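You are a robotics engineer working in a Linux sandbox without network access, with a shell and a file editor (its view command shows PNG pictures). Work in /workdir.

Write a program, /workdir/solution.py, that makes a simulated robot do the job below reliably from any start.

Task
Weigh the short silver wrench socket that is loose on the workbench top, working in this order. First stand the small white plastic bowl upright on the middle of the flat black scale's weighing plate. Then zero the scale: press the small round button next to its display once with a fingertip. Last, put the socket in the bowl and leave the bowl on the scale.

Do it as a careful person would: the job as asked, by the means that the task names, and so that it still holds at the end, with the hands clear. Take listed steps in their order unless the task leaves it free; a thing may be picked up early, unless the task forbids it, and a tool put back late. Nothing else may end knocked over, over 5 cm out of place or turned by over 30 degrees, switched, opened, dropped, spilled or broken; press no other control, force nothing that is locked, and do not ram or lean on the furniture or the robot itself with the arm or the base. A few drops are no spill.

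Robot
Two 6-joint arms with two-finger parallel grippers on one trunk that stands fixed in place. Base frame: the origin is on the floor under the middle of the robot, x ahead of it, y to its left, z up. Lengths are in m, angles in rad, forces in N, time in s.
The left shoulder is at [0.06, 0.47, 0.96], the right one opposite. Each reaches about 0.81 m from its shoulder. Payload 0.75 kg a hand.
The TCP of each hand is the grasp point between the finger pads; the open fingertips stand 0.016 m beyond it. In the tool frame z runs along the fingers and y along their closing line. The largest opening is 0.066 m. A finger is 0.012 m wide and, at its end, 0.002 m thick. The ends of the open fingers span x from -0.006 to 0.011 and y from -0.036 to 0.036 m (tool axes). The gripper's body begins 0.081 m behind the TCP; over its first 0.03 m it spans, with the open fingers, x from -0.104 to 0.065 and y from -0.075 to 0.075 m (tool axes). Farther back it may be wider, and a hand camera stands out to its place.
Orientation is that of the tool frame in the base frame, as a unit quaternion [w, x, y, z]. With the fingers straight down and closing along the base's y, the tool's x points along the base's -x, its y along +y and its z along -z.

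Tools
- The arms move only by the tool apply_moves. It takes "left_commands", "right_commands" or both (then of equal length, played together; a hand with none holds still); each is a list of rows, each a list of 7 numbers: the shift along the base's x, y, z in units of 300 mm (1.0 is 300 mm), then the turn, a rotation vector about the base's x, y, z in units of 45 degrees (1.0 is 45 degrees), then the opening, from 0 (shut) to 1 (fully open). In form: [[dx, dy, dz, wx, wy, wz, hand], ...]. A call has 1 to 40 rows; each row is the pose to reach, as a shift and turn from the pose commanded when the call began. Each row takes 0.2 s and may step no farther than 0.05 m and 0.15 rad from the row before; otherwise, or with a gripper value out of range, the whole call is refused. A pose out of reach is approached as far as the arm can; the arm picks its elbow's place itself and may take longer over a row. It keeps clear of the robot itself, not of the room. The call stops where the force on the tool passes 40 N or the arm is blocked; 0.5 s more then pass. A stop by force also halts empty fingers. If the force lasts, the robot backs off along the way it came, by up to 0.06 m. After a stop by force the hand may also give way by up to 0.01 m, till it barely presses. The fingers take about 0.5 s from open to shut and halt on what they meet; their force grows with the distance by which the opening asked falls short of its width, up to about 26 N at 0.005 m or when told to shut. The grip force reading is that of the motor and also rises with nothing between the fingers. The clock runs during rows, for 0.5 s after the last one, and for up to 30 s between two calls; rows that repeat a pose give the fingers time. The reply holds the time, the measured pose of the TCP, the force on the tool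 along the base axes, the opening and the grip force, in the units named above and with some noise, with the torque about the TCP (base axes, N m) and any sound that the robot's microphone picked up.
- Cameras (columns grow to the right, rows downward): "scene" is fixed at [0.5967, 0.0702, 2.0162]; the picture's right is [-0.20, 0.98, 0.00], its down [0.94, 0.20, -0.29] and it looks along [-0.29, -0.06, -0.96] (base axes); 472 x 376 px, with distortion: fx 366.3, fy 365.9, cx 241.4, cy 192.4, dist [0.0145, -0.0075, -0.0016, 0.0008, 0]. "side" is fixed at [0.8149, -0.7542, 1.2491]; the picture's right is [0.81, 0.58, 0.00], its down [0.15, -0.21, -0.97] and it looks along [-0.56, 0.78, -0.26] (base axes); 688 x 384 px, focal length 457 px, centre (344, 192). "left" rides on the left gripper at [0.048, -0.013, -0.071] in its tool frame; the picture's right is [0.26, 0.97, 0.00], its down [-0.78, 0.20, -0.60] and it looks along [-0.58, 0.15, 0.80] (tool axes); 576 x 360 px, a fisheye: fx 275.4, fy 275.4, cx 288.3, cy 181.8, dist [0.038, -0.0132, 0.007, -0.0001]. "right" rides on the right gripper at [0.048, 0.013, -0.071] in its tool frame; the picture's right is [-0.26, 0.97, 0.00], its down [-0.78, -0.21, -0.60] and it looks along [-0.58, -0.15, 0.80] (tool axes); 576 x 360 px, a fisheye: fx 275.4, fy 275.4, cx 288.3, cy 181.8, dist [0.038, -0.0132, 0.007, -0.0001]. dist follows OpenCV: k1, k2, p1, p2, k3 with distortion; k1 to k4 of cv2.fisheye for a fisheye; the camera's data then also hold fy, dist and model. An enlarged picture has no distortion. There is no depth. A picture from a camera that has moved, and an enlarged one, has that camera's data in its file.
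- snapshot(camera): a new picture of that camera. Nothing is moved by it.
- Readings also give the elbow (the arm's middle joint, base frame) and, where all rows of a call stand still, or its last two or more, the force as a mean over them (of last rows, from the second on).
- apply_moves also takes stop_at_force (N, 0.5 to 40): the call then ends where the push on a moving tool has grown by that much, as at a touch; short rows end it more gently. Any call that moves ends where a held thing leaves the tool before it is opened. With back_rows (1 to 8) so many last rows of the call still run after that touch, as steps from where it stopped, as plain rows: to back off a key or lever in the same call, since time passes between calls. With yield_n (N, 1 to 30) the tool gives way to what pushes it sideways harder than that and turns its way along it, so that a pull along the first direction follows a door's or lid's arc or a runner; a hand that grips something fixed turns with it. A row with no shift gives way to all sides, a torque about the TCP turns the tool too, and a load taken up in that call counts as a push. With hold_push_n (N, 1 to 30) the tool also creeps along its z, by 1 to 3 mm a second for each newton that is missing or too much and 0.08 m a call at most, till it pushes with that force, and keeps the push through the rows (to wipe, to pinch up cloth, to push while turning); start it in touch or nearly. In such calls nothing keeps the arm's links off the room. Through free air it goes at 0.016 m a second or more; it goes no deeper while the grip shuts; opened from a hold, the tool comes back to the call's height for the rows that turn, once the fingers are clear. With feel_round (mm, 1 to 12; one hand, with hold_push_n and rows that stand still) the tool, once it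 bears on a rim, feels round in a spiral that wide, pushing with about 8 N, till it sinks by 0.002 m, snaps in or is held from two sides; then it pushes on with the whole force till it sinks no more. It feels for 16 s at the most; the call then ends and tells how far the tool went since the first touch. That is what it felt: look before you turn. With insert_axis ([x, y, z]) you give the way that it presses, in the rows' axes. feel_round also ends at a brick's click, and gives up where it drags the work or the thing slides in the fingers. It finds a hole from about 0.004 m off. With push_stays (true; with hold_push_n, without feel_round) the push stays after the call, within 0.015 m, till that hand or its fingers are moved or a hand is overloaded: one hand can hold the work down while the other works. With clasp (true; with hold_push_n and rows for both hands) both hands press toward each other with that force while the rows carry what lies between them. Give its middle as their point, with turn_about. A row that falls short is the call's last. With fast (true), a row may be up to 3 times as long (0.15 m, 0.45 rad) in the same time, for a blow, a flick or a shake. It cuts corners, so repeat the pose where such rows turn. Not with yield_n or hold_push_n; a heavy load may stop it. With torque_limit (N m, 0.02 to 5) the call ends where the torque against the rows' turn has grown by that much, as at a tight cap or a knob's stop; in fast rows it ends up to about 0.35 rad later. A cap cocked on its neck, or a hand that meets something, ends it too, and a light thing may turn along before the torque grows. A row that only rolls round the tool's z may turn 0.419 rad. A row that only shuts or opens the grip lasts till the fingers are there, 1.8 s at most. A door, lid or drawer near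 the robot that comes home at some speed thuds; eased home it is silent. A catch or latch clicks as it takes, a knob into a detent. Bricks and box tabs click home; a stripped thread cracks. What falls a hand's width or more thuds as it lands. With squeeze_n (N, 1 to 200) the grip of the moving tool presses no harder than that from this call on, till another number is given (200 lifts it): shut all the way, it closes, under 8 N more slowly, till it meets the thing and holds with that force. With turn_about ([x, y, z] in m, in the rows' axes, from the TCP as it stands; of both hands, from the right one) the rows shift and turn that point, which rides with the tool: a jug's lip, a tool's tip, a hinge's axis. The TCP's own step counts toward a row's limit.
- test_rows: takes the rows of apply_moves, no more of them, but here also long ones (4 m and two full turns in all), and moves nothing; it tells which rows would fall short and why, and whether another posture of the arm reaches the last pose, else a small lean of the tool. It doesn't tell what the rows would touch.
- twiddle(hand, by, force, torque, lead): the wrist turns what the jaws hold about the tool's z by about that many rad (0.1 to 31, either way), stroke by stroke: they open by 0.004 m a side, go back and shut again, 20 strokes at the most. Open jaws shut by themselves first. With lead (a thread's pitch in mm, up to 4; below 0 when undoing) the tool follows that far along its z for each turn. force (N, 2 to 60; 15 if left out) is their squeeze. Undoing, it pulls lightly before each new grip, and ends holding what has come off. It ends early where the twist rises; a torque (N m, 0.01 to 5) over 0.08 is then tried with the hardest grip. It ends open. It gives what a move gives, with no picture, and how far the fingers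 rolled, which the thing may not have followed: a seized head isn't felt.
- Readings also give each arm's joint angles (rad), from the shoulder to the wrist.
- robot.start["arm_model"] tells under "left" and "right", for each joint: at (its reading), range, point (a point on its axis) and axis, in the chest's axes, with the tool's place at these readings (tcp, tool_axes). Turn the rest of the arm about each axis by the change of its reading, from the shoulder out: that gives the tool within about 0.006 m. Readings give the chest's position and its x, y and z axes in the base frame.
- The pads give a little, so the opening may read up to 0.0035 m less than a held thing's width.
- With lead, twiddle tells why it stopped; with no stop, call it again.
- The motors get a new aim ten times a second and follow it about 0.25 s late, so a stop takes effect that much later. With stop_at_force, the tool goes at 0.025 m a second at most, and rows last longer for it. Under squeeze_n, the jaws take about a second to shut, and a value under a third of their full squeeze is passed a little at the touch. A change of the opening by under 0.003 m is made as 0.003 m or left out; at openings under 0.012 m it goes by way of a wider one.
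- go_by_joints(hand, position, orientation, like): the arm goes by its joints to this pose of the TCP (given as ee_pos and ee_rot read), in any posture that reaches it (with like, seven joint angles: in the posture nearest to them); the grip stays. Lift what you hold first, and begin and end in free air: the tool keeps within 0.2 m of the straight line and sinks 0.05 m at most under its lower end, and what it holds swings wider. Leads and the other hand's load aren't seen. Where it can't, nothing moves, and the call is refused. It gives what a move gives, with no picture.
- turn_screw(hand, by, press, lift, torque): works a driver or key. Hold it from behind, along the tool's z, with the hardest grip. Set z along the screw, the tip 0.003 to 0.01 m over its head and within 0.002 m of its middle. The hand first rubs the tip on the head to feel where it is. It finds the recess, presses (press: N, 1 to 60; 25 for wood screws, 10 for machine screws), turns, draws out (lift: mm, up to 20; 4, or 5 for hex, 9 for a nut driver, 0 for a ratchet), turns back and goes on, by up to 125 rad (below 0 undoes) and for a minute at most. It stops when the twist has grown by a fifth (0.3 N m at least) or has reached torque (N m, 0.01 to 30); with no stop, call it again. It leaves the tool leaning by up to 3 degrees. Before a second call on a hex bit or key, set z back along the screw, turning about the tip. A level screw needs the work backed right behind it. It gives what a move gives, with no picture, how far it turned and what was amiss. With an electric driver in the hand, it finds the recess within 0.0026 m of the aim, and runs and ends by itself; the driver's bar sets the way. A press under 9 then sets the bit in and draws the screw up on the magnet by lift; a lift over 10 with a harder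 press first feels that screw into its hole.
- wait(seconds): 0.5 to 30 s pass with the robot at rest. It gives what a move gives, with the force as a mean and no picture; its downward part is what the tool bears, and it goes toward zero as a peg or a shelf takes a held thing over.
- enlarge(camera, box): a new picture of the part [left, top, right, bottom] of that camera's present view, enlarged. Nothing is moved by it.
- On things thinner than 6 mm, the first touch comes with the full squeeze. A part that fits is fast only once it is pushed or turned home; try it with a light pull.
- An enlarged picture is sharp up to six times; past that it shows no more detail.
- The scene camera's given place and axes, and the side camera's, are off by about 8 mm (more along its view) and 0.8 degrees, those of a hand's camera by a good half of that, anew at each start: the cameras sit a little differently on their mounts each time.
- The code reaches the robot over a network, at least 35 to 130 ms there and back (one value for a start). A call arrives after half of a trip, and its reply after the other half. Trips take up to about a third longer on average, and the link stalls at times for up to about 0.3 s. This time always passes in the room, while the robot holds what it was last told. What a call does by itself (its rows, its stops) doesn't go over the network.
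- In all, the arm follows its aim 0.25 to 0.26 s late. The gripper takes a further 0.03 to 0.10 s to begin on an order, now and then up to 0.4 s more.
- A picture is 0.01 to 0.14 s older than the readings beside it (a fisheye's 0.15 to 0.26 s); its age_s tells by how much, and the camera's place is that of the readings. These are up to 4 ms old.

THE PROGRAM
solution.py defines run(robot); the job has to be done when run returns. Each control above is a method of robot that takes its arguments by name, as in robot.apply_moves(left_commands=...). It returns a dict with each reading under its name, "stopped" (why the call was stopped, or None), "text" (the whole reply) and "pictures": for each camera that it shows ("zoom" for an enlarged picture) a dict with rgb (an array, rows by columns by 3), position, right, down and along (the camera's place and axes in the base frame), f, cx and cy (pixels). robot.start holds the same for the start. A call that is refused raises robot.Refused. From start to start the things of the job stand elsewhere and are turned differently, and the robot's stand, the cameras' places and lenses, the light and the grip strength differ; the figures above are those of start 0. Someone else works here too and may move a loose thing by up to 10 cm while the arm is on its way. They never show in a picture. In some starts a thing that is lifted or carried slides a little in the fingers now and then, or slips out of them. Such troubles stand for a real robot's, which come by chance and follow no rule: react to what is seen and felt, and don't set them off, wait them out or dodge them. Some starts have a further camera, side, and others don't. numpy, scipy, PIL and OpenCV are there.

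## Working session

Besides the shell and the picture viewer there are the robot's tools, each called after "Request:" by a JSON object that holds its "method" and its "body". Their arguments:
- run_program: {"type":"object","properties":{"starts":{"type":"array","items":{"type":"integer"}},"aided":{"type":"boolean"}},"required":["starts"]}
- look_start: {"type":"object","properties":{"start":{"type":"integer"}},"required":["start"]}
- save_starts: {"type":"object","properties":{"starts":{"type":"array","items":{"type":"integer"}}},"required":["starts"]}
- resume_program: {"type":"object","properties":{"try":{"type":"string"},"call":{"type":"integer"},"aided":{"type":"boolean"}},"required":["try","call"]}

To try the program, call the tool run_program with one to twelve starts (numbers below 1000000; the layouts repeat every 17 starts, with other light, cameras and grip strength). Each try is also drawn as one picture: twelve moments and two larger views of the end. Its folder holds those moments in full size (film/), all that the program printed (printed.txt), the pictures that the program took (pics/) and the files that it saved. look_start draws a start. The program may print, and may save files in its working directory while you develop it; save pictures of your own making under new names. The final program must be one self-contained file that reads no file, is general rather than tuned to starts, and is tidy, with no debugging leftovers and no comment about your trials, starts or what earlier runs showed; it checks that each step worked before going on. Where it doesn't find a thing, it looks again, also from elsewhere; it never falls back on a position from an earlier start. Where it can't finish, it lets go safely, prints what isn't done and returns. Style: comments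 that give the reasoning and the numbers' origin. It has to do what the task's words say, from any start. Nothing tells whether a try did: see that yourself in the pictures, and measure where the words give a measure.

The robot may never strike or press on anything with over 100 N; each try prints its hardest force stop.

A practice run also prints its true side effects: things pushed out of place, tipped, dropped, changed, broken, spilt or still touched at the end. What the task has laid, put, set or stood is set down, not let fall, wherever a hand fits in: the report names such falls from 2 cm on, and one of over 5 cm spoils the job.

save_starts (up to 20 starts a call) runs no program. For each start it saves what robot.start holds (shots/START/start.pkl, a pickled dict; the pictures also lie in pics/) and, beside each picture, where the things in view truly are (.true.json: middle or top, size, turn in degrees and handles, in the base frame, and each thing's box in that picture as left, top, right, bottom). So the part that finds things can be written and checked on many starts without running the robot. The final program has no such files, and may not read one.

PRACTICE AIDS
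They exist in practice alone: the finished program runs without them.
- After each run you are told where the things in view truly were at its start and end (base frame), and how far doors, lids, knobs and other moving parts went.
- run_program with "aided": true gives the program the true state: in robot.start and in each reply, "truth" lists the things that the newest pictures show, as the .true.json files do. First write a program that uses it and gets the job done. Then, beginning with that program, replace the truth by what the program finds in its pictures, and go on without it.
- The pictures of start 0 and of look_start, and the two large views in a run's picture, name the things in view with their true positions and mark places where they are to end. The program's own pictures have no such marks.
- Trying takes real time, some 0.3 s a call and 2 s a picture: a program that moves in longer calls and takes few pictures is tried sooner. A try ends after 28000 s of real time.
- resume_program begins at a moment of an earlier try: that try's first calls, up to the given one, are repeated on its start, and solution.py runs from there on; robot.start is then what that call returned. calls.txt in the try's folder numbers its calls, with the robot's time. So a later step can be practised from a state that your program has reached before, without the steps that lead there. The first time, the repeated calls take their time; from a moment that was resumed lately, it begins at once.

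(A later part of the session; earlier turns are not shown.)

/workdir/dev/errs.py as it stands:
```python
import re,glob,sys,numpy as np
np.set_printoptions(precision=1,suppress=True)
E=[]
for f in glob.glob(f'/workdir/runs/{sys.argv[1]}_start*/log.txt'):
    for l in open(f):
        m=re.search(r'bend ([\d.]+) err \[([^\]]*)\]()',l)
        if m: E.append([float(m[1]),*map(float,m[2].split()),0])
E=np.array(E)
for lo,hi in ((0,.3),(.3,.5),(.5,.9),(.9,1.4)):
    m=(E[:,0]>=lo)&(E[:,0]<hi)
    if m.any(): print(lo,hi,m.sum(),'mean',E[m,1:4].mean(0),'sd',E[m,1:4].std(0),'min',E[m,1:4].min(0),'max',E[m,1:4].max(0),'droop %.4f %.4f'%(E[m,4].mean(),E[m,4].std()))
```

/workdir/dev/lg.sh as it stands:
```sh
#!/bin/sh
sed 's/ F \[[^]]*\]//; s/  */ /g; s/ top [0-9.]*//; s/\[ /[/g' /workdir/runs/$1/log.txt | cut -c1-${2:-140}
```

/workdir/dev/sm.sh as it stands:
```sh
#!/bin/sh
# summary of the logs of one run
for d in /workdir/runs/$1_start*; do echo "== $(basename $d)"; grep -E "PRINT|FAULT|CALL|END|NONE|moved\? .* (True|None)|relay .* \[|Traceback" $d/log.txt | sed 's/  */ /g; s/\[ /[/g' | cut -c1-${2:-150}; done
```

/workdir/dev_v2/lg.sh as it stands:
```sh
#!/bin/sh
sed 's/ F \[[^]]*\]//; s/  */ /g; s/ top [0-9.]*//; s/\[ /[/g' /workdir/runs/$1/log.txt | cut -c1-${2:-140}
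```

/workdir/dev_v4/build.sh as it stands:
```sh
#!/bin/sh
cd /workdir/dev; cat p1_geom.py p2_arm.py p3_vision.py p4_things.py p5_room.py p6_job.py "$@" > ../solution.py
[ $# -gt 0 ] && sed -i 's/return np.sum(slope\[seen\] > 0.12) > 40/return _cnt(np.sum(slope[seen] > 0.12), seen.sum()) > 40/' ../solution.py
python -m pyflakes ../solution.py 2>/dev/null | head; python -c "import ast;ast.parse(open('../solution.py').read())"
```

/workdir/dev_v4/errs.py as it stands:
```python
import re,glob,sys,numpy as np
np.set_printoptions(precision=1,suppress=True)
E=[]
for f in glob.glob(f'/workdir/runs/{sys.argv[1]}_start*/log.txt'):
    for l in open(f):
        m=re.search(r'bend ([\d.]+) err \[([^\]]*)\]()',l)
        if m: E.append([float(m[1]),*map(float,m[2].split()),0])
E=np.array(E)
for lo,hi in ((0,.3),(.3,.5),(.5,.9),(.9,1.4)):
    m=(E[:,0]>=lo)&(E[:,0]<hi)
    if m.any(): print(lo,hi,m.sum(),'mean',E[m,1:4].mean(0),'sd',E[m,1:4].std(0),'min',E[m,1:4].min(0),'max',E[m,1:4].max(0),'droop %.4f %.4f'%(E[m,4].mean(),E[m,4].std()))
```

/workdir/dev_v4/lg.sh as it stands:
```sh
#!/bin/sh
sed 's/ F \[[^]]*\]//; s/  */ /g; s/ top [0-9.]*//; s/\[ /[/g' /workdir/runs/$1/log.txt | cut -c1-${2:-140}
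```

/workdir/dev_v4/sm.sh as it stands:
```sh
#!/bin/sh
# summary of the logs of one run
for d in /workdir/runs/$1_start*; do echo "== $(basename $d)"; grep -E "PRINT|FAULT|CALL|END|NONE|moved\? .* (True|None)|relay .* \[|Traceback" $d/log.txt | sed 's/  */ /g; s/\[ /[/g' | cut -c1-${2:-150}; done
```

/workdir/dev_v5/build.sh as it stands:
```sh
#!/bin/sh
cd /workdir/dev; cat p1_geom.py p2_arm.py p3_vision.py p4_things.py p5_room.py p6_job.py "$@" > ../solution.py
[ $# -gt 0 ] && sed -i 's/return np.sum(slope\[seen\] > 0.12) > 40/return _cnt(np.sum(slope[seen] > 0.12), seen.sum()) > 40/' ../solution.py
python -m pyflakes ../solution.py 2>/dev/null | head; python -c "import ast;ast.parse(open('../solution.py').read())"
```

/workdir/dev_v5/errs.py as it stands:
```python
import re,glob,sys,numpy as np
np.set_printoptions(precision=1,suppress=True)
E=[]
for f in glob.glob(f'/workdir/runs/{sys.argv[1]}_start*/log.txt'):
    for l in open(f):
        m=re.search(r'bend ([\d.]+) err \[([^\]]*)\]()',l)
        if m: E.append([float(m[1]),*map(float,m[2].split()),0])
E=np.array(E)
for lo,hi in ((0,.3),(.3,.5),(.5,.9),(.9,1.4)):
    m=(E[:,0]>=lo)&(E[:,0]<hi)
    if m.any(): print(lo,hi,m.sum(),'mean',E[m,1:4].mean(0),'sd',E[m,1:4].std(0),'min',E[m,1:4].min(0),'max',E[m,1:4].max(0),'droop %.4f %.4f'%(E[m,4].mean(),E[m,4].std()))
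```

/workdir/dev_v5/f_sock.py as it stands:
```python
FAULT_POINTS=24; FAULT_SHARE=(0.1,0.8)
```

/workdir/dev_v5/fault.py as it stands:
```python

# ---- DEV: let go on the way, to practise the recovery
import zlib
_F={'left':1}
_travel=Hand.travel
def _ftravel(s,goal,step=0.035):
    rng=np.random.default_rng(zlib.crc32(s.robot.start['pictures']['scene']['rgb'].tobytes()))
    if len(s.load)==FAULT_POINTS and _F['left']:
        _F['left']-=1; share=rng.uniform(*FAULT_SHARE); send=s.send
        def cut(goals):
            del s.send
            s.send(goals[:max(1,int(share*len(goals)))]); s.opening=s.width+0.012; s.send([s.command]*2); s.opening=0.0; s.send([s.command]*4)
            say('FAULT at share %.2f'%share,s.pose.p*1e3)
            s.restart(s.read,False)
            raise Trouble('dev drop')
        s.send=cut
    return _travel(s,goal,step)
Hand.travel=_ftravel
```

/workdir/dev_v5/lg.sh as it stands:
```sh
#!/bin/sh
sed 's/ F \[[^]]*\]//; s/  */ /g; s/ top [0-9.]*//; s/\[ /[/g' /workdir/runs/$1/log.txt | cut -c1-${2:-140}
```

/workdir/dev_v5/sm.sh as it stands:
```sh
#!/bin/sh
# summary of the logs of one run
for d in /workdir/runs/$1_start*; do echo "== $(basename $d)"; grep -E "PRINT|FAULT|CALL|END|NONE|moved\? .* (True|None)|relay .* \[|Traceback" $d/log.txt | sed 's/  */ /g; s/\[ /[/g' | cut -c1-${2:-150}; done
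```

Request:
{"method": "run_program", "body": {"starts": [61,58,41,63,64,65], "aided": true}}

```text
start 61: the program ran to its end; ended at 144 s after 108 calls; force stops 0; side effects: none; picture: runs/025_start61/film.png
truly, at the start (base frame, m): plastic bowl middle [0.427, 0.261, 0.938], turned -90.0 degrees; parts scale pan top [0.488, 0.09, 0.918], turned -90.0 degrees; parts scale tare button middle [0.384, 0.035, 0.919], slid to -0.0 (shut 0.0, open 0.002); socket middle [0.558, -0.171, 0.92], turned -149.0 degrees; combination pliers middle [0.475, -0.443, 0.908], turned -8.0 degrees; pliers jaw middle [0.473, -0.423, 0.908], turned to 0.0 degrees (shut 0.0, open 28.0); parts scale middle [0.47, 0.09, 0.909], turned -90.0 degrees; green mat middle [0.515, -0.21, 0.904], turned -90.0 degrees; sandpaper sheet middle [0.612, -0.627, 0.903], its own corners [[0.482, -0.541, 0.903], [0.622, -0.783, 0.903], [0.743, -0.713, 0.903], [0.603, -0.471, 0.903]], 100% lying open; wooden lath middle [0.63, -0.61, 0.913], turned -78.0 degrees; woodworking vise jaw middle [0.275, -0.17, 0.835], slid to 0.0 (shut -0.12, open 0.044)
truly, at the end (base frame, m): plastic bowl middle [0.485, 0.087, 0.956], turned -105.0 degrees; parts scale pan top [0.488, 0.09, 0.918], turned -90.0 degrees; parts scale tare button middle [0.384, 0.035, 0.919], slid to -0.0 (shut 0.0, open 0.002); socket middle [0.496, 0.079, 0.936], turned -128.0 degrees; pliers jaw middle [0.473, -0.423, 0.908], turned to 0.0 degrees (shut 0.0, open 28.0); combination pliers middle [0.475, -0.443, 0.908], turned -8.0 degrees; woodworking vise jaw middle [0.275, -0.17, 0.835], slid to 0.0 (shut -0.12, open 0.044); green mat middle [0.515, -0.21, 0.904], turned -90.0 degrees
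truly, parts that move: parts scale tare button slides from 0 (shut) to 2 (open) mm: -0 at the start, -0 to 2 on the way, -0 at the end; pliers jaw turns from 0 (shut) to 28 (open) degrees: 0 at the start, 0 to 0 on the way, 0 at the end; woodworking vise jaw slides from -120 (shut) to 44 (open) mm: 0 at the start, 0 to 0 on the way, 0 at the end; woodworking vise handle turns from 0 (shut) to 360 (open) degrees: 0 at the start, 0 to 0 on the way, 0 at the end
Done: the socket is in the bowl, on the scale that was zeroed with that bowl.

start 58: the program ran to its end; ended at 106 s after 82 calls; force stops 0; side effects: none; picture: runs/025_start58/film.png
truly, at the start (base frame, m): plastic bowl middle [0.54, 0.066, 0.938], turned 167.0 degrees; parts scale pan top [0.538, -0.11, 0.918], turned -90.0 degrees; parts scale tare button middle [0.434, -0.165, 0.919], slid to -0.0 (shut 0.0, open 0.002); socket middle [0.602, -0.416, 0.92], turned -126.0 degrees; parts scale middle [0.52, -0.11, 0.909], turned -90.0 degrees; woodworking vise jaw middle [0.325, -0.37, 0.835], slid to 0.0 (shut -0.12, open 0.044); green mat middle [0.565, -0.41, 0.904], turned -90.0 degrees
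truly, at the end (base frame, m): plastic bowl middle [0.539, -0.11, 0.956], turned 148.0 degrees; parts scale pan top [0.538, -0.11, 0.918], turned -90.0 degrees; parts scale tare button middle [0.434, -0.165, 0.919], slid to -0.0 (shut 0.0, open 0.002); socket middle [0.549, -0.102, 0.936], turned -95.0 degrees; woodworking vise jaw middle [0.325, -0.37, 0.835], slid to 0.0 (shut -0.12, open 0.044); pliers jaw middle [0.523, -0.623, 0.908], turned to 0.0 degrees (shut 0.0, open 28.0); green mat middle [0.565, -0.41, 0.904], turned -90.0 degrees; combination pliers middle [0.525, -0.643, 0.908], turned -8.0 degrees; woodworking vise handle middle [0.272, -0.374, 0.741], turned to 0.0 degrees (shut 0.0, open 360.0)
truly, parts that move: parts scale tare button slides from 0 (shut) to 2 (open) mm: -0 at the start, -0 to 2 on the way, -0 at the end; woodworking vise jaw slides from -120 (shut) to 44 (open) mm: 0 at the start, 0 to 0 on the way, 0 at the end; pliers jaw turns from 0 (shut) to 28 (open) degrees: 0 at the start, 0 to 0 on the way, 0 at the end; woodworking vise handle turns from 0 (shut) to 360 (open) degrees: 0 at the start, 0 to 0 on the way, 0 at the end; right top bench drawer slides from 0 (shut) to 451 (open) mm: 0 at the start, 0 to 0 on the way, 0 at the end
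Done: the socket is in the bowl, on the scale that was zeroed with that bowl.

start 41: the program ran to its end; ended at 112 s after 82 calls; force stops 0; side effects: none; picture: runs/025_start41/film.png
truly, at the start (base frame, m): plastic bowl middle [0.54, 0.066, 0.938], turned 167.0 degrees; parts scale pan top [0.538, -0.11, 0.918], turned -90.0 degrees; parts scale tare button middle [0.434, -0.165, 0.919], slid to -0.0 (shut 0.0, open 0.002); socket middle [0.602, -0.416, 0.92], turned -126.0 degrees; woodworking vise jaw middle [0.325, -0.37, 0.835], slid to 0.0 (shut -0.12, open 0.044); parts scale middle [0.52, -0.11, 0.909], turned -90.0 degrees; green mat middle [0.565, -0.41, 0.904], turned -90.0 degrees; woodworking vise handle middle [0.272, -0.374, 0.741], turned to 0.0 degrees (shut 0.0, open 360.0)
truly, at the end (base frame, m): plastic bowl middle [0.535, -0.108, 0.956], turned 147.0 degrees; parts scale pan top [0.538, -0.11, 0.918], turned -90.0 degrees; parts scale tare button middle [0.434, -0.165, 0.919], slid to -0.0 (shut 0.0, open 0.002); socket middle [0.548, -0.093, 0.936], turned -90.0 degrees; woodworking vise jaw middle [0.325, -0.37, 0.835], slid to 0.0 (shut -0.12, open 0.044); pliers jaw middle [0.523, -0.623, 0.908], turned to 0.0 degrees (shut 0.0, open 28.0); green mat middle [0.565, -0.41, 0.904], turned -90.0 degrees; combination pliers middle [0.525, -0.643, 0.908], turned -8.0 degrees; woodworking vise handle middle [0.272, -0.374, 0.741], turned to 0.0 degrees (shut 0.0, open 360.0)
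truly, parts that move: parts scale tare button slides from 0 (shut) to 2 (open) mm: -0 at the start, -0 to 2 on the way, -0 at the end; woodworking vise jaw slides from -120 (shut) to 44 (open) mm: 0 at the start, 0 to 0 on the way, 0 at the end; woodworking vise handle turns from 0 (shut) to 360 (open) degrees: 0 at the start, 0 to 0 on the way, 0 at the end; pliers jaw turns from 0 (shut) to 28 (open) degrees: 0 at the start, 0 to 0 on the way, 0 at the end; right top bench drawer slides from 0 (shut) to 451 (open) mm: 0 at the start, 0 to 0 on the way, 0 at the end
Done: the socket is in the bowl, on the scale that was zeroed with that bowl.

start 63: the program ran to its end; ended at 148 s after 108 calls; force stops 0; side effects: none; picture: runs/025_start63/film.png
truly, at the start (base frame, m): plastic bowl middle [0.565, 0.082, 0.938], turned -174.0 degrees; parts scale pan top [0.538, -0.11, 0.918], turned -90.0 degrees; parts scale tare button middle [0.434, -0.165, 0.919], slid to -0.0 (shut 0.0, open 0.002); socket middle [0.632, -0.428, 0.92], turned -134.0 degrees; parts scale middle [0.52, -0.11, 0.909], turned -90.0 degrees; woodworking vise jaw middle [0.325, -0.37, 0.835], slid to 0.0 (shut -0.12, open 0.044); green mat middle [0.565, -0.41, 0.904], turned -90.0 degrees
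truly, at the end (base frame, m): plastic bowl middle [0.539, -0.107, 0.956], turned 167.0 degrees; parts scale pan top [0.538, -0.11, 0.918], turned -90.0 degrees; parts scale tare button middle [0.434, -0.165, 0.919], slid to -0.0 (shut 0.0, open 0.002); socket middle [0.549, -0.099, 0.936], turned -102.0 degrees; woodworking vise jaw middle [0.325, -0.37, 0.835], slid to 0.0 (shut -0.12, open 0.044); pliers jaw middle [0.523, -0.623, 0.908], turned to 0.0 degrees (shut 0.0, open 28.0); green mat middle [0.565, -0.41, 0.904], turned -90.0 degrees; combination pliers middle [0.525, -0.643, 0.908], turned -8.0 degrees; woodworking vise handle middle [0.272, -0.374, 0.741], turned to 0.0 degrees (shut 0.0, open 360.0)
truly, parts that move: parts scale tare button slides from 0 (shut) to 2 (open) mm: -0 at the start, -0 to 2 on the way, -0 at the end; woodworking vise jaw slides from -120 (shut) to 44 (open) mm: 0 at the start, 0 to 0 on the way, 0 at the end; pliers jaw turns from 0 (shut) to 28 (open) degrees: 0 at the start, 0 to 0 on the way, 0 at the end; woodworking vise handle turns from 0 (shut) to 360 (open) degrees: 0 at the start, 0 to 0 on the way, 0 at the end; right top bench drawer slides from 0 (shut) to 451 (open) mm: 0 at the start, 0 to 0 on the way, 0 at the end
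Done: the socket is in the bowl, on the scale that was zeroed with that bowl.

start 64: the program ran to its end; ended at 107 s after 83 calls; force stops 0; side effects: none; picture: runs/025_start64/film.png
truly, at the start (base frame, m): plastic bowl middle [0.546, 0.167, 0.938], turned -89.0 degrees; parts scale pan top [0.538, -0.01, 0.918], turned -90.0 degrees; parts scale tare button middle [0.434, -0.065, 0.919], slid to -0.0 (shut 0.0, open 0.002); socket middle [0.532, -0.201, 0.92], turned 145.0 degrees; parts scale middle [0.52, -0.01, 0.909], turned -90.0 degrees; woodworking vise jaw middle [0.325, -0.27, 0.835], slid to 0.0 (shut -0.12, open 0.044); green mat middle [0.565, -0.31, 0.904], turned -90.0 degrees
truly, at the end (base frame, m): plastic bowl middle [0.531, -0.003, 0.956], turned -100.0 degrees; parts scale pan top [0.538, -0.01, 0.918], turned -90.0 degrees; parts scale tare button middle [0.434, -0.065, 0.919], slid to -0.0 (shut 0.0, open 0.002); socket middle [0.55, 0.016, 0.936], turned 160.0 degrees; pliers jaw middle [0.523, -0.523, 0.908], turned to 0.0 degrees (shut 0.0, open 28.0); combination pliers middle [0.525, -0.543, 0.908], turned -8.0 degrees; woodworking vise jaw middle [0.325, -0.27, 0.835], slid to 0.0 (shut -0.12, open 0.044); green mat middle [0.565, -0.31, 0.904], turned -90.0 degrees
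truly, parts that move: parts scale tare button slides from 0 (shut) to 2 (open) mm: -0 at the start, -0 to 2 on the way, -0 at the end; woodworking vise jaw slides from -120 (shut) to 44 (open) mm: 0 at the start, 0 to 0 on the way, 0 at the end; pliers jaw turns from 0 (shut) to 28 (open) degrees: 0 at the start, 0 to 0 on the way, 0 at the end; right top bench drawer slides from 0 (shut) to 451 (open) mm: 0 at the start, 0 to 0 on the way, 0 at the end; woodworking vise handle turns from 0 (shut) to 360 (open) degrees: 0 at the start, 0 to 0 on the way, 0 at the end
Done: the socket is in the bowl, on the scale that was zeroed with that bowl.

start 65: the program ran to its end; ended at 155 s after 119 calls; force stops 0; side effects: none; picture: runs/025_start65/film.png
truly, at the start (base frame, m): plastic bowl middle [0.485, 0.262, 0.938], turned 177.0 degrees; parts scale pan top [0.488, 0.09, 0.918], turned -90.0 degrees; parts scale tare button middle [0.384, 0.035, 0.919], slid to -0.0 (shut 0.0, open 0.002); socket middle [0.441, -0.161, 0.92], turned -47.0 degrees; woodworking vise jaw middle [0.275, -0.17, 0.835], slid to 0.0 (shut -0.12, open 0.044); parts scale middle [0.47, 0.09, 0.909], turned -90.0 degrees; green mat middle [0.515, -0.21, 0.904], turned -90.0 degrees; woodworking vise handle middle [0.222, -0.174, 0.741], turned to 0.0 degrees (shut 0.0, open 360.0)
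truly, at the end (base frame, m): plastic bowl middle [0.488, 0.091, 0.956], turned 135.0 degrees; parts scale pan top [0.488, 0.09, 0.918], turned -90.0 degrees; parts scale tare button middle [0.384, 0.035, 0.919], slid to -0.0 (shut 0.0, open 0.002); socket middle [0.498, 0.083, 0.936], turned -25.0 degrees; combination pliers middle [0.475, -0.443, 0.908], turned -8.0 degrees; pliers jaw middle [0.473, -0.423, 0.908], turned to 0.0 degrees (shut 0.0, open 28.0); woodworking vise jaw middle [0.275, -0.17, 0.835], slid to 0.0 (shut -0.12, open 0.044); green mat middle [0.515, -0.21, 0.904], turned -90.0 degrees
truly, parts that move: parts scale tare button slides from 0 (shut) to 2 (open) mm: -0 at the start, -0 to 2 on the way, -0 at the end; woodworking vise jaw slides from -120 (shut) to 44 (open) mm: 0 at the start, 0 to 0 on the way, 0 at the end; woodworking vise handle turns from 0 (shut) to 360 (open) degrees: 0 at the start, 0 to 0 on the way, 0 at the end; pliers jaw turns from 0 (shut) to 28 (open) degrees: 0 at the start, 0 to 0 on the way, 0 at the end; right top bench drawer slides from 0 (shut) to 451 (open) mm: 0 at the start, 0 to 0 on the way, 0 at the end
Trouble: the bowl is not where it was.
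Done: the socket is in the bowl, on the scale that was zeroed with that bowl.
```

```bash
cd /workdir/dev; ./sm.sh 025 170; python errs.py 025
```

```text
== 025_start41
 75.8 locate#59 socket scene NONE seen 0.00 match 0.00 -guess [-19.8 -19.8 0. ] tilt 0.0 -true [-30.2 -14.1 -0.2] 0
 75.8 moved? socket None
 93.2 locate#71 bowl scene NONE seen 0.17 match 1.00 -guess [0.3 0.4 2.5] tilt 0.0 -true [-7.1 7.4 8.3] 0
 93.2 moved? bowl None
111.5 PRINT Done: the socket is in the bowl, on the scale that was zeroed with that bowl.
111.5 END 82 calls 38 pictures
== 025_start58
105.9 PRINT Done: the socket is in the bowl, on the scale that was zeroed with that bowl.
105.9 END 82 calls 38 pictures
== 025_start61
 63.8 relay 0.0297 [437.4 -76.6 930.4]
 72.0 locate#60 socket scene NONE seen 0.32 match 0.56 -guess [10. 11.2 1.5] tilt 0.1 -true [-1.6 13.5 -2.1] 0
 72.0 moved? socket None
143.9 PRINT Done: the socket is in the bowl, on the scale that was zeroed with that bowl.
143.9 END 108 calls 48 pictures
== 025_start63
112.4 locate#85 socket scene NONE seen 0.00 match 0.00 -guess [18.9 7.2 0. ] tilt 0.0 -true [19.6 18.6 4.7] 0
112.4 moved? socket None
147.0 PRINT Done: the socket is in the bowl, on the scale that was zeroed with that bowl.
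147.0 END 108 calls 47 pictures
== 025_start64
106.9 PRINT Done: the socket is in the bowl, on the scale that was zeroed with that bowl.
106.9 END 83 calls 39 pictures
== 025_start65
 15.3 locate#13 bowl hand NONE seen 0.88 match 0.33 -guess [-13.1 -12.1 8.5] tilt 0.8 -true [-50.3 -101.4 -10. ] 0
 15.3 locate#13 bowl-pr hand NONE seen 0.91 match 0.35 -guess [5.2 -14.2 17.1] tilt 19.3 -true [-32. -103.5 -1.4] 0
 15.3 PRINT Trouble: the bowl is not where it was.
 19.4 locate#15 bowl scene NONE seen 1.00 match 0.18 -guess [16.2 36.8 -15. ] tilt 0.0 -true [-21. -52.6 -33.5] 0
 19.4 locate#15 bowl-pr scene NONE seen 1.00 match 0.17 -guess [1. -39.6 20.3] tilt 18.2 -true [-36.2 -129. 1.8] 0
 19.4 locate#18 bowl scene NONE seen 1.00 match 0.24 -guess [-0.8 9.8 -22.4] tilt 0.4 -true [44. -127.7 -40.9] 0
 19.4 locate#18 bowl-pr scene NONE seen 1.00 match 0.34 -guess [-5.7 -1.1 21.2] tilt 17.6 -true [39. -138.6 2.7] 0
 19.4 locate#19 bowl scene NONE seen 0.79 match 0.32 -guess [13.1 21.8 -38.8] tilt 0.2 -true [275.6 -203.5 -57.3] 0
 19.4 locate#19 bowl-pr scene NONE seen 0.82 match 0.35 -guess [11.3 23.1 -40.2] tilt 16.8 -true [273.8 -202.2 -58.7] 0
 19.4 locate#20 bowl scene NONE seen 0.60 match 0.33 -guess [-8.8 2.3 -1.4] tilt 0.2 -true [126.9 108.6 -19.9] 0
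 19.4 locate#20 bowl-pr scene NONE seen 0.42 match 0.47 -guess [14.9 6.4 -1.4] tilt 21.0 -true [150.7 112.7 -19.9] 0
 77.0 relay 0.0301 [429.9 -79.7 909.5]
 84.7 locate#71 socket scene NONE seen 0.00 match 0.00 -guess [-22.3 -21.3 -20.3] tilt 0.0 -true [-35.5 -22.2 -44.8] 0
 84.7 moved? socket None
154.2 PRINT Done: the socket is in the bowl, on the scale that was zeroed with that bowl.
154.2 END 119 calls 56 pictures
0 0.3 8 mean [ 0.5 -0.2 -2.1] sd [0.8 1.  2.4] min [-1.1 -1.6 -5. ] max [1.6 2.  1.9] droop 0.0000 0.0000
0.3 0.5 5 mean [ 0.3  0.2 -0.2] sd [0.8 0.7 3.5] min [-0.9 -0.7 -4.1] max [1.6 1.3 6.2] droop 0.0000 0.0000
0.5 0.9 72 mean [-0.  -0.   0.8] sd [1.2 1.1 2.5] min [-3.1 -2.5 -4.2] max [2.8 2.3 9.9] droop 0.0000 0.0000
0.9 1.4 63 mean [-0.3  0.1  0.6] sd [0.8 0.9 2.6] min [-1.8 -2.4 -3.1] max [ 1.5  3.1 10.5] droop 0.0000 0.0000
```

View /workdir/runs/025_start65/film.png

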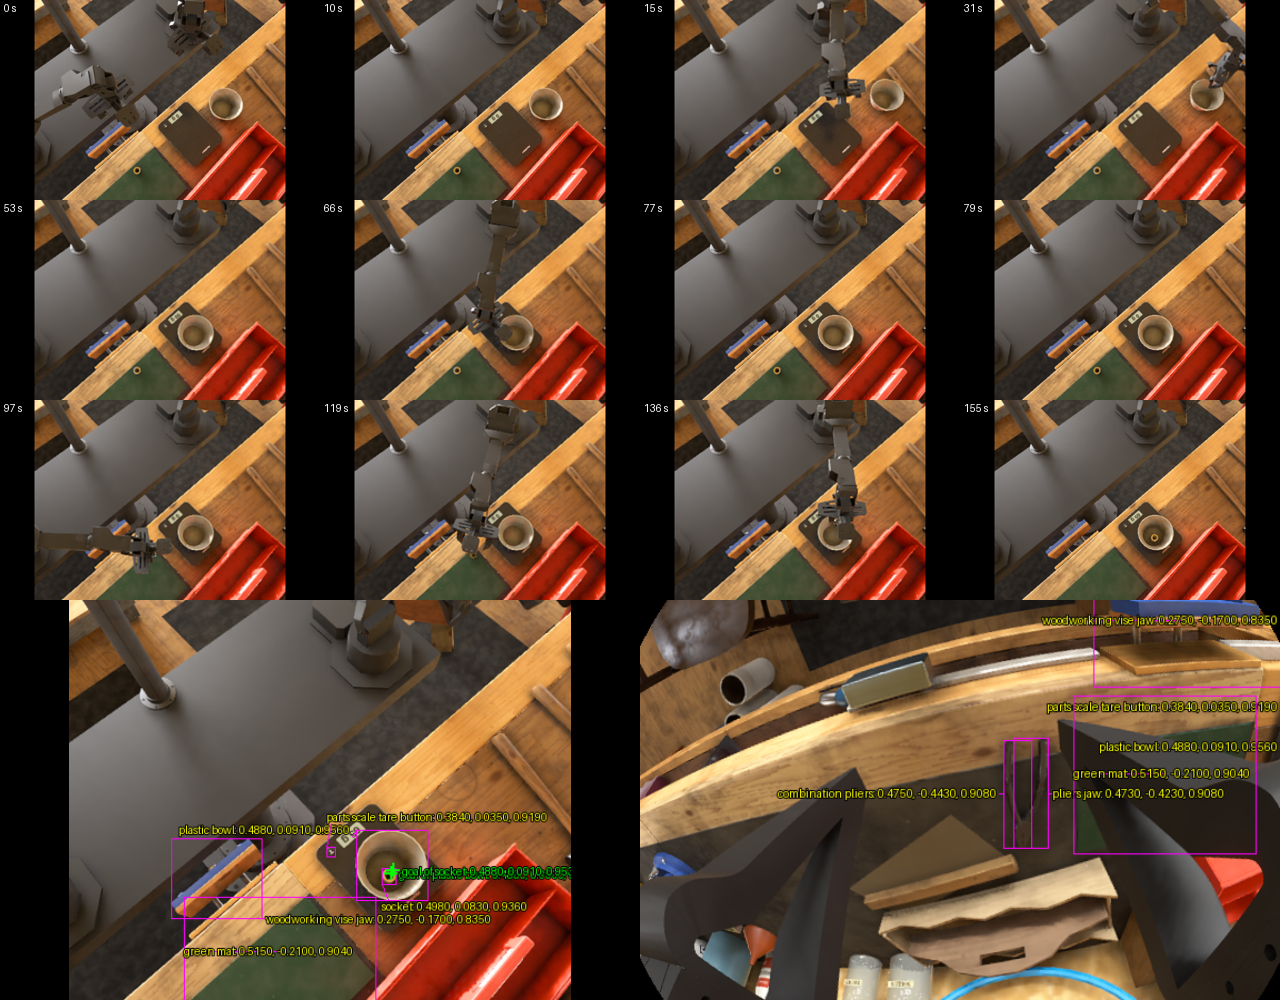

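```bash
cd /workdir/dev; ./lg.sh 025_start63 150 | sed -n 1,200p | grep -vE "move#|calib" | head -90
```

```text
 6.5 locate#6 scale scene OK seen 1.00 match 0.96 -guess [3.1 0.3 10.7] tilt 0.9 -true [3.1 14.3 10.7] 0
 6.5 find scale [523.1 -95.7 928.7]
 6.5 caddy 152.0286061398801
 6.5 locate#9 bowl scene OK seen 1.00 match 1.00 -guess [-0.4 -0.6 15.4] tilt 0.1 -true [4.1 11.6 26.1] 0
 6.5 find bowl [570.4 95.4 986.7]
 6.5 locate#10 scale scene OK seen 1.00 match 0.96 -guess [0.1 -0.1 1.3] tilt 0.7 -true [3.2 14.2 12. ] 0
 6.5 find scale [523.2 -95.9 928.7]
 6.5 off centre False [29.1 191.5]
 6.5 plan carry the bowl to the plate [3.333, 'left'] 0.1s
 17.4 locate#14 bowl hand OK seen 0.87 match 0.95 -guess [-4.7 -7.4 -6.9] tilt 4.4 -true [0.7 6. 3.8] 0
 17.4 locate#15 bowl scene OK seen 0.93 match 0.85 -guess [-1.4 0.7 -4.2] tilt 0.6 -true [3.9 14.1 6.5] 0
 17.4 moved? bowl False
 17.4 adjust l [0.3 7.1 2.6] [0.3 -4.4 0. ]
 17.4 plan carry the bowl to the plate [4.5125, 'left'] 0.1s
 21.1 locate#18 bowl hand OK seen 0.82 match 0.93 -guess [-1.2 0.2 -3.6] tilt 2.3 -true [4.2 13.6 7.1] 0
 21.1 adjust l [2.1 6.1 9.3] [2.1 -3. -0.1]
 23.8 settle [0.5 0.3 -0.2]
 25.2 TRUE plastic bowl [559. 84. 940.] by [-6. 2. 2.] tilt 2 yaw 180.0
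 25.2 grip 0.0 0.0019
 27.2 TRUE plastic bowl [557. 87. 965.] by [-2. 3. 25.] tilt 1 yaw 180.0
 28.3 locate#23 bowl hand OK seen 0.41 match 0.97 -guess [-5.7 2.1 -1. ] tilt 1.4 -true [5.6 12.6 9.1] 1
 32.2 TRUE plastic bowl [522. -91. 984.] by [-35. -178. 18.] tilt 1 yaw 167.0
 33.2 locate#26 bowl hand OK seen 0.41 match 0.97 -guess [-0.8 0.8 -0.4] tilt 2.1 -true [3.7 10.7 8.8] 1
 33.2 locate#27 scale scene OK seen 0.77 match 0.96 -guess [-0.2 -0.2 -1.1] tilt 0.3 -true [3. 13.9 9.6] 0
 33.2 moved? scale False
 33.2 locate#28 bowl scene OK seen 0.64 match 1.00 -guess [-2.3 2.5 14.8] tilt 2.1 -true [1.4 13.2 23.6] 1
 35.3 TRUE plastic bowl [521. -89. 965.] by [-1. 2. -19.] tilt 2 yaw 167.0
 37.5 TRUE plastic bowl [525. -93. 957.] by [4. -4. -8.] tilt 1 yaw 167.0
 38.7 grip 0.045 0.0454
 50.2 locate#35 bowl scene OK seen 1.00 match 1.00 -guess [-0.3 1.5 13. ] tilt 0.0 -true [2.9 13.7 23.7] 0
 50.2 find bowl [528.5 -79.9 1004.7]
 50.2 locate#36 scale scene OK seen 0.96 match 0.94 -guess [-0. 0.1 1.8] tilt 0.6 -true [3.2 14.2 12.5] 0
 50.2 find scale [523.3 -95.9 928.7]
 50.2 off centre False [-12.8 16.2]
 50.2 plan carry the bowl to the plate [0.2735, 'right'] 0.1s
 56.6 locate#39 bowl hand OK seen 0.74 match 0.99 -guess [-5.7 -19.1 -7.2] tilt 3.9 -true [-2.2 -6. 3.5] 0
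 56.6 locate#40 bowl scene OK seen 0.75 match 1.00 -guess [-0.4 0.6 11.9] tilt 0.0 -true [3.1 13.7 22.6] 0
 56.6 moved? bowl False
 56.6 adjust r [2.6 26.8 10.7] [-1.2 -3.7 0. ]
 56.6 plan carry the bowl to the plate [0.2416, 'right'] 0.1s
 60.2 locate#43 bowl hand OK seen 0.89 match 0.97 -guess [0.9 -0.5 -0.6] tilt 0.3 -true [4.4 12.6 10.1] 0
 60.2 adjust r [1.6 27.3 11. ] [-1. -3.9 -0. ]
 62.8 settle [0.5 -0.4 1.1]
 64.0 grip 0.0 0.0019
 66.0 TRUE plastic bowl [523. -93. 985.] by [-1. -1. 28.] tilt 1 yaw 169.0
 67.1 locate#48 bowl hand OK seen 0.54 match 0.98 -guess [-2.1 3. -0.2] tilt 1.1 -true [2.8 15.5 10.7] 1
 68.8 TRUE plastic bowl [540. -110. 985.] by [17. -17. -1.] tilt 0 yaw 167.0
 69.8 locate#51 bowl hand OK seen 0.54 match 0.98 -guess [-0.1 0. 0.1] tilt 0.1 -true [2.3 14.6 10.5] 0
 69.8 locate#52 scale scene OK seen 0.39 match 0.95 -guess [-1. 0.3 3.9] tilt 0.0 -true [2.3 14.4 14.6] 0
 69.8 moved? scale False
 69.8 locate#53 bowl scene OK seen 0.72 match 1.00 -guess [0.5 -1.3 10.8] tilt 0.1 -true [2.8 13.2 21.3] 0
 71.9 TRUE plastic bowl [537. -109. 970.] by [-3. 1. -15.] tilt 0 yaw 167.0
 73.8 TRUE plastic bowl [537. -108. 956.] by [0. 1. -14.] tilt 0 yaw 167.0
 75.0 grip 0.045 0.0445
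 82.1 locate#59 bowl scene OK seen 1.00 match 1.00 -guess [-1.6 2.2 12.7] tilt 0.1 -true [2.7 14.1 23.4] 0
 82.1 find bowl [540.3 -94.7 1004.7]
 82.1 locate#60 scale scene OK seen 1.00 match 0.95 -guess [-0.1 0.1 2. ] tilt 0.5 -true [3.2 14.2 12.7] 0
 82.1 find scale [523.3 -95.9 928.7]
 82.1 off centre True [-0.9 1.4]
 82.1 plan reach the button [0.2571, 'right'] 0.1s
 86.8 locate#62 bowl scene OK seen 0.76 match 0.95 -guess [-0.7 0.7 12.6] tilt 0.1 -true [2.6 14.1 23.3] 0
 86.8 moved? bowl False
 88.1 locate#64 scale hand OK seen 0.63 match 0.97 -guess [6.1 -2.1 3.1] tilt 1.2 -true [9.4 12.1 13.8] 0
 88.1 locate#65 scale scene OK seen 0.49 match 0.94 -guess [-0.4 0.2 0.2] tilt 0.1 -true [2.9 14.3 10.9] 0
 88.1 moved? scale False
 88.1 adjust r [2.7 20.2 9.9] [-1. -2.8 4.8]
 91.3 locate#68 scale hand OK seen 0.63 match 0.97 -guess [0.6 -0.5 -0.1] tilt 0.2 -true [3.9 13.6 10.6] 0
 91.3 adjust r [2.5 20.3 10.3] [-1.1 -2.7 5.2]
 91.3 locate#69 bowl scene OK seen 0.76 match 1.00 -guess [-0.7 0.8 12.6] tilt 0.1 -true [2.6 14.1 23.3] 0
 91.3 moved? bowl False
 98.7 locate#73 scale hand OK seen 0.63 match 0.97 -guess [-0.2 0.1 0.3] tilt 0.1 -true [3.1 14.2 11. ] 0
 98.7 adjust r [2.6 20.3 9.9] [-1.2 -2.8 5.1]
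 98.7 zero? True
104.9 locate#76 bowl scene OK seen 1.00 match 1.00 -guess [-0.7 0.8 12.6] tilt 0.1 -true [2.7 14.1 23.3] 0
104.9 find bowl [540.3 -94.6 1004.7]
104.9 locate#77 scale scene OK seen 1.00 match 0.94 -guess [-0. 0.1 2.3] tilt 0.5 -true [3.3 14.3 13. ] 0
104.9 find scale [523.4 -95.8 928.7]
104.9 off centre True [-1. 1.4]
104.9 zero? True
104.9 locate#80 socket scene OK seen 1.00 match 0.93 -guess [-2. 6.3 20.4] tilt 0.3 -true [-2. 18.3 25.1] 0
104.9 find socket [632.7 -416.6 938.7]
104.9 plan reach the socket [-0.003, 'right', 0.016] 0.7s
104.9 relay -0.0030 None
104.9 plan reach the socket [0.0322] 0.0s
112.4 locate#84 socket hand OK seen 1.00 match 0.98 -guess [0.9 10.1 7.8] tilt 1.7 -true [1.5 21.5 12.5] 0
112.4 locate#85 socket scene NONE seen 0.00 match 0.00 -guess [18.9 7.2 0. ] tilt 0.0 -true [19.6 18.6 4.7] 0
112.4 moved? socket None
112.4 adjust r [1.8 10.2 2.1] [-1.2 -2.8 5.1]
112.4 plan reach the socket [0.0329] 0.0s
115.9 locate#88 socket hand OK seen 1.00 match 0.98 -guess [-0.1 -1.4 -1.9] tilt 1.9 -true [0.6 10. 2.8] 0
```

```bash
cd /workdir/dev; ./build.sh dbg.py fault.py f_sock.py
```

```text
(no output)
```

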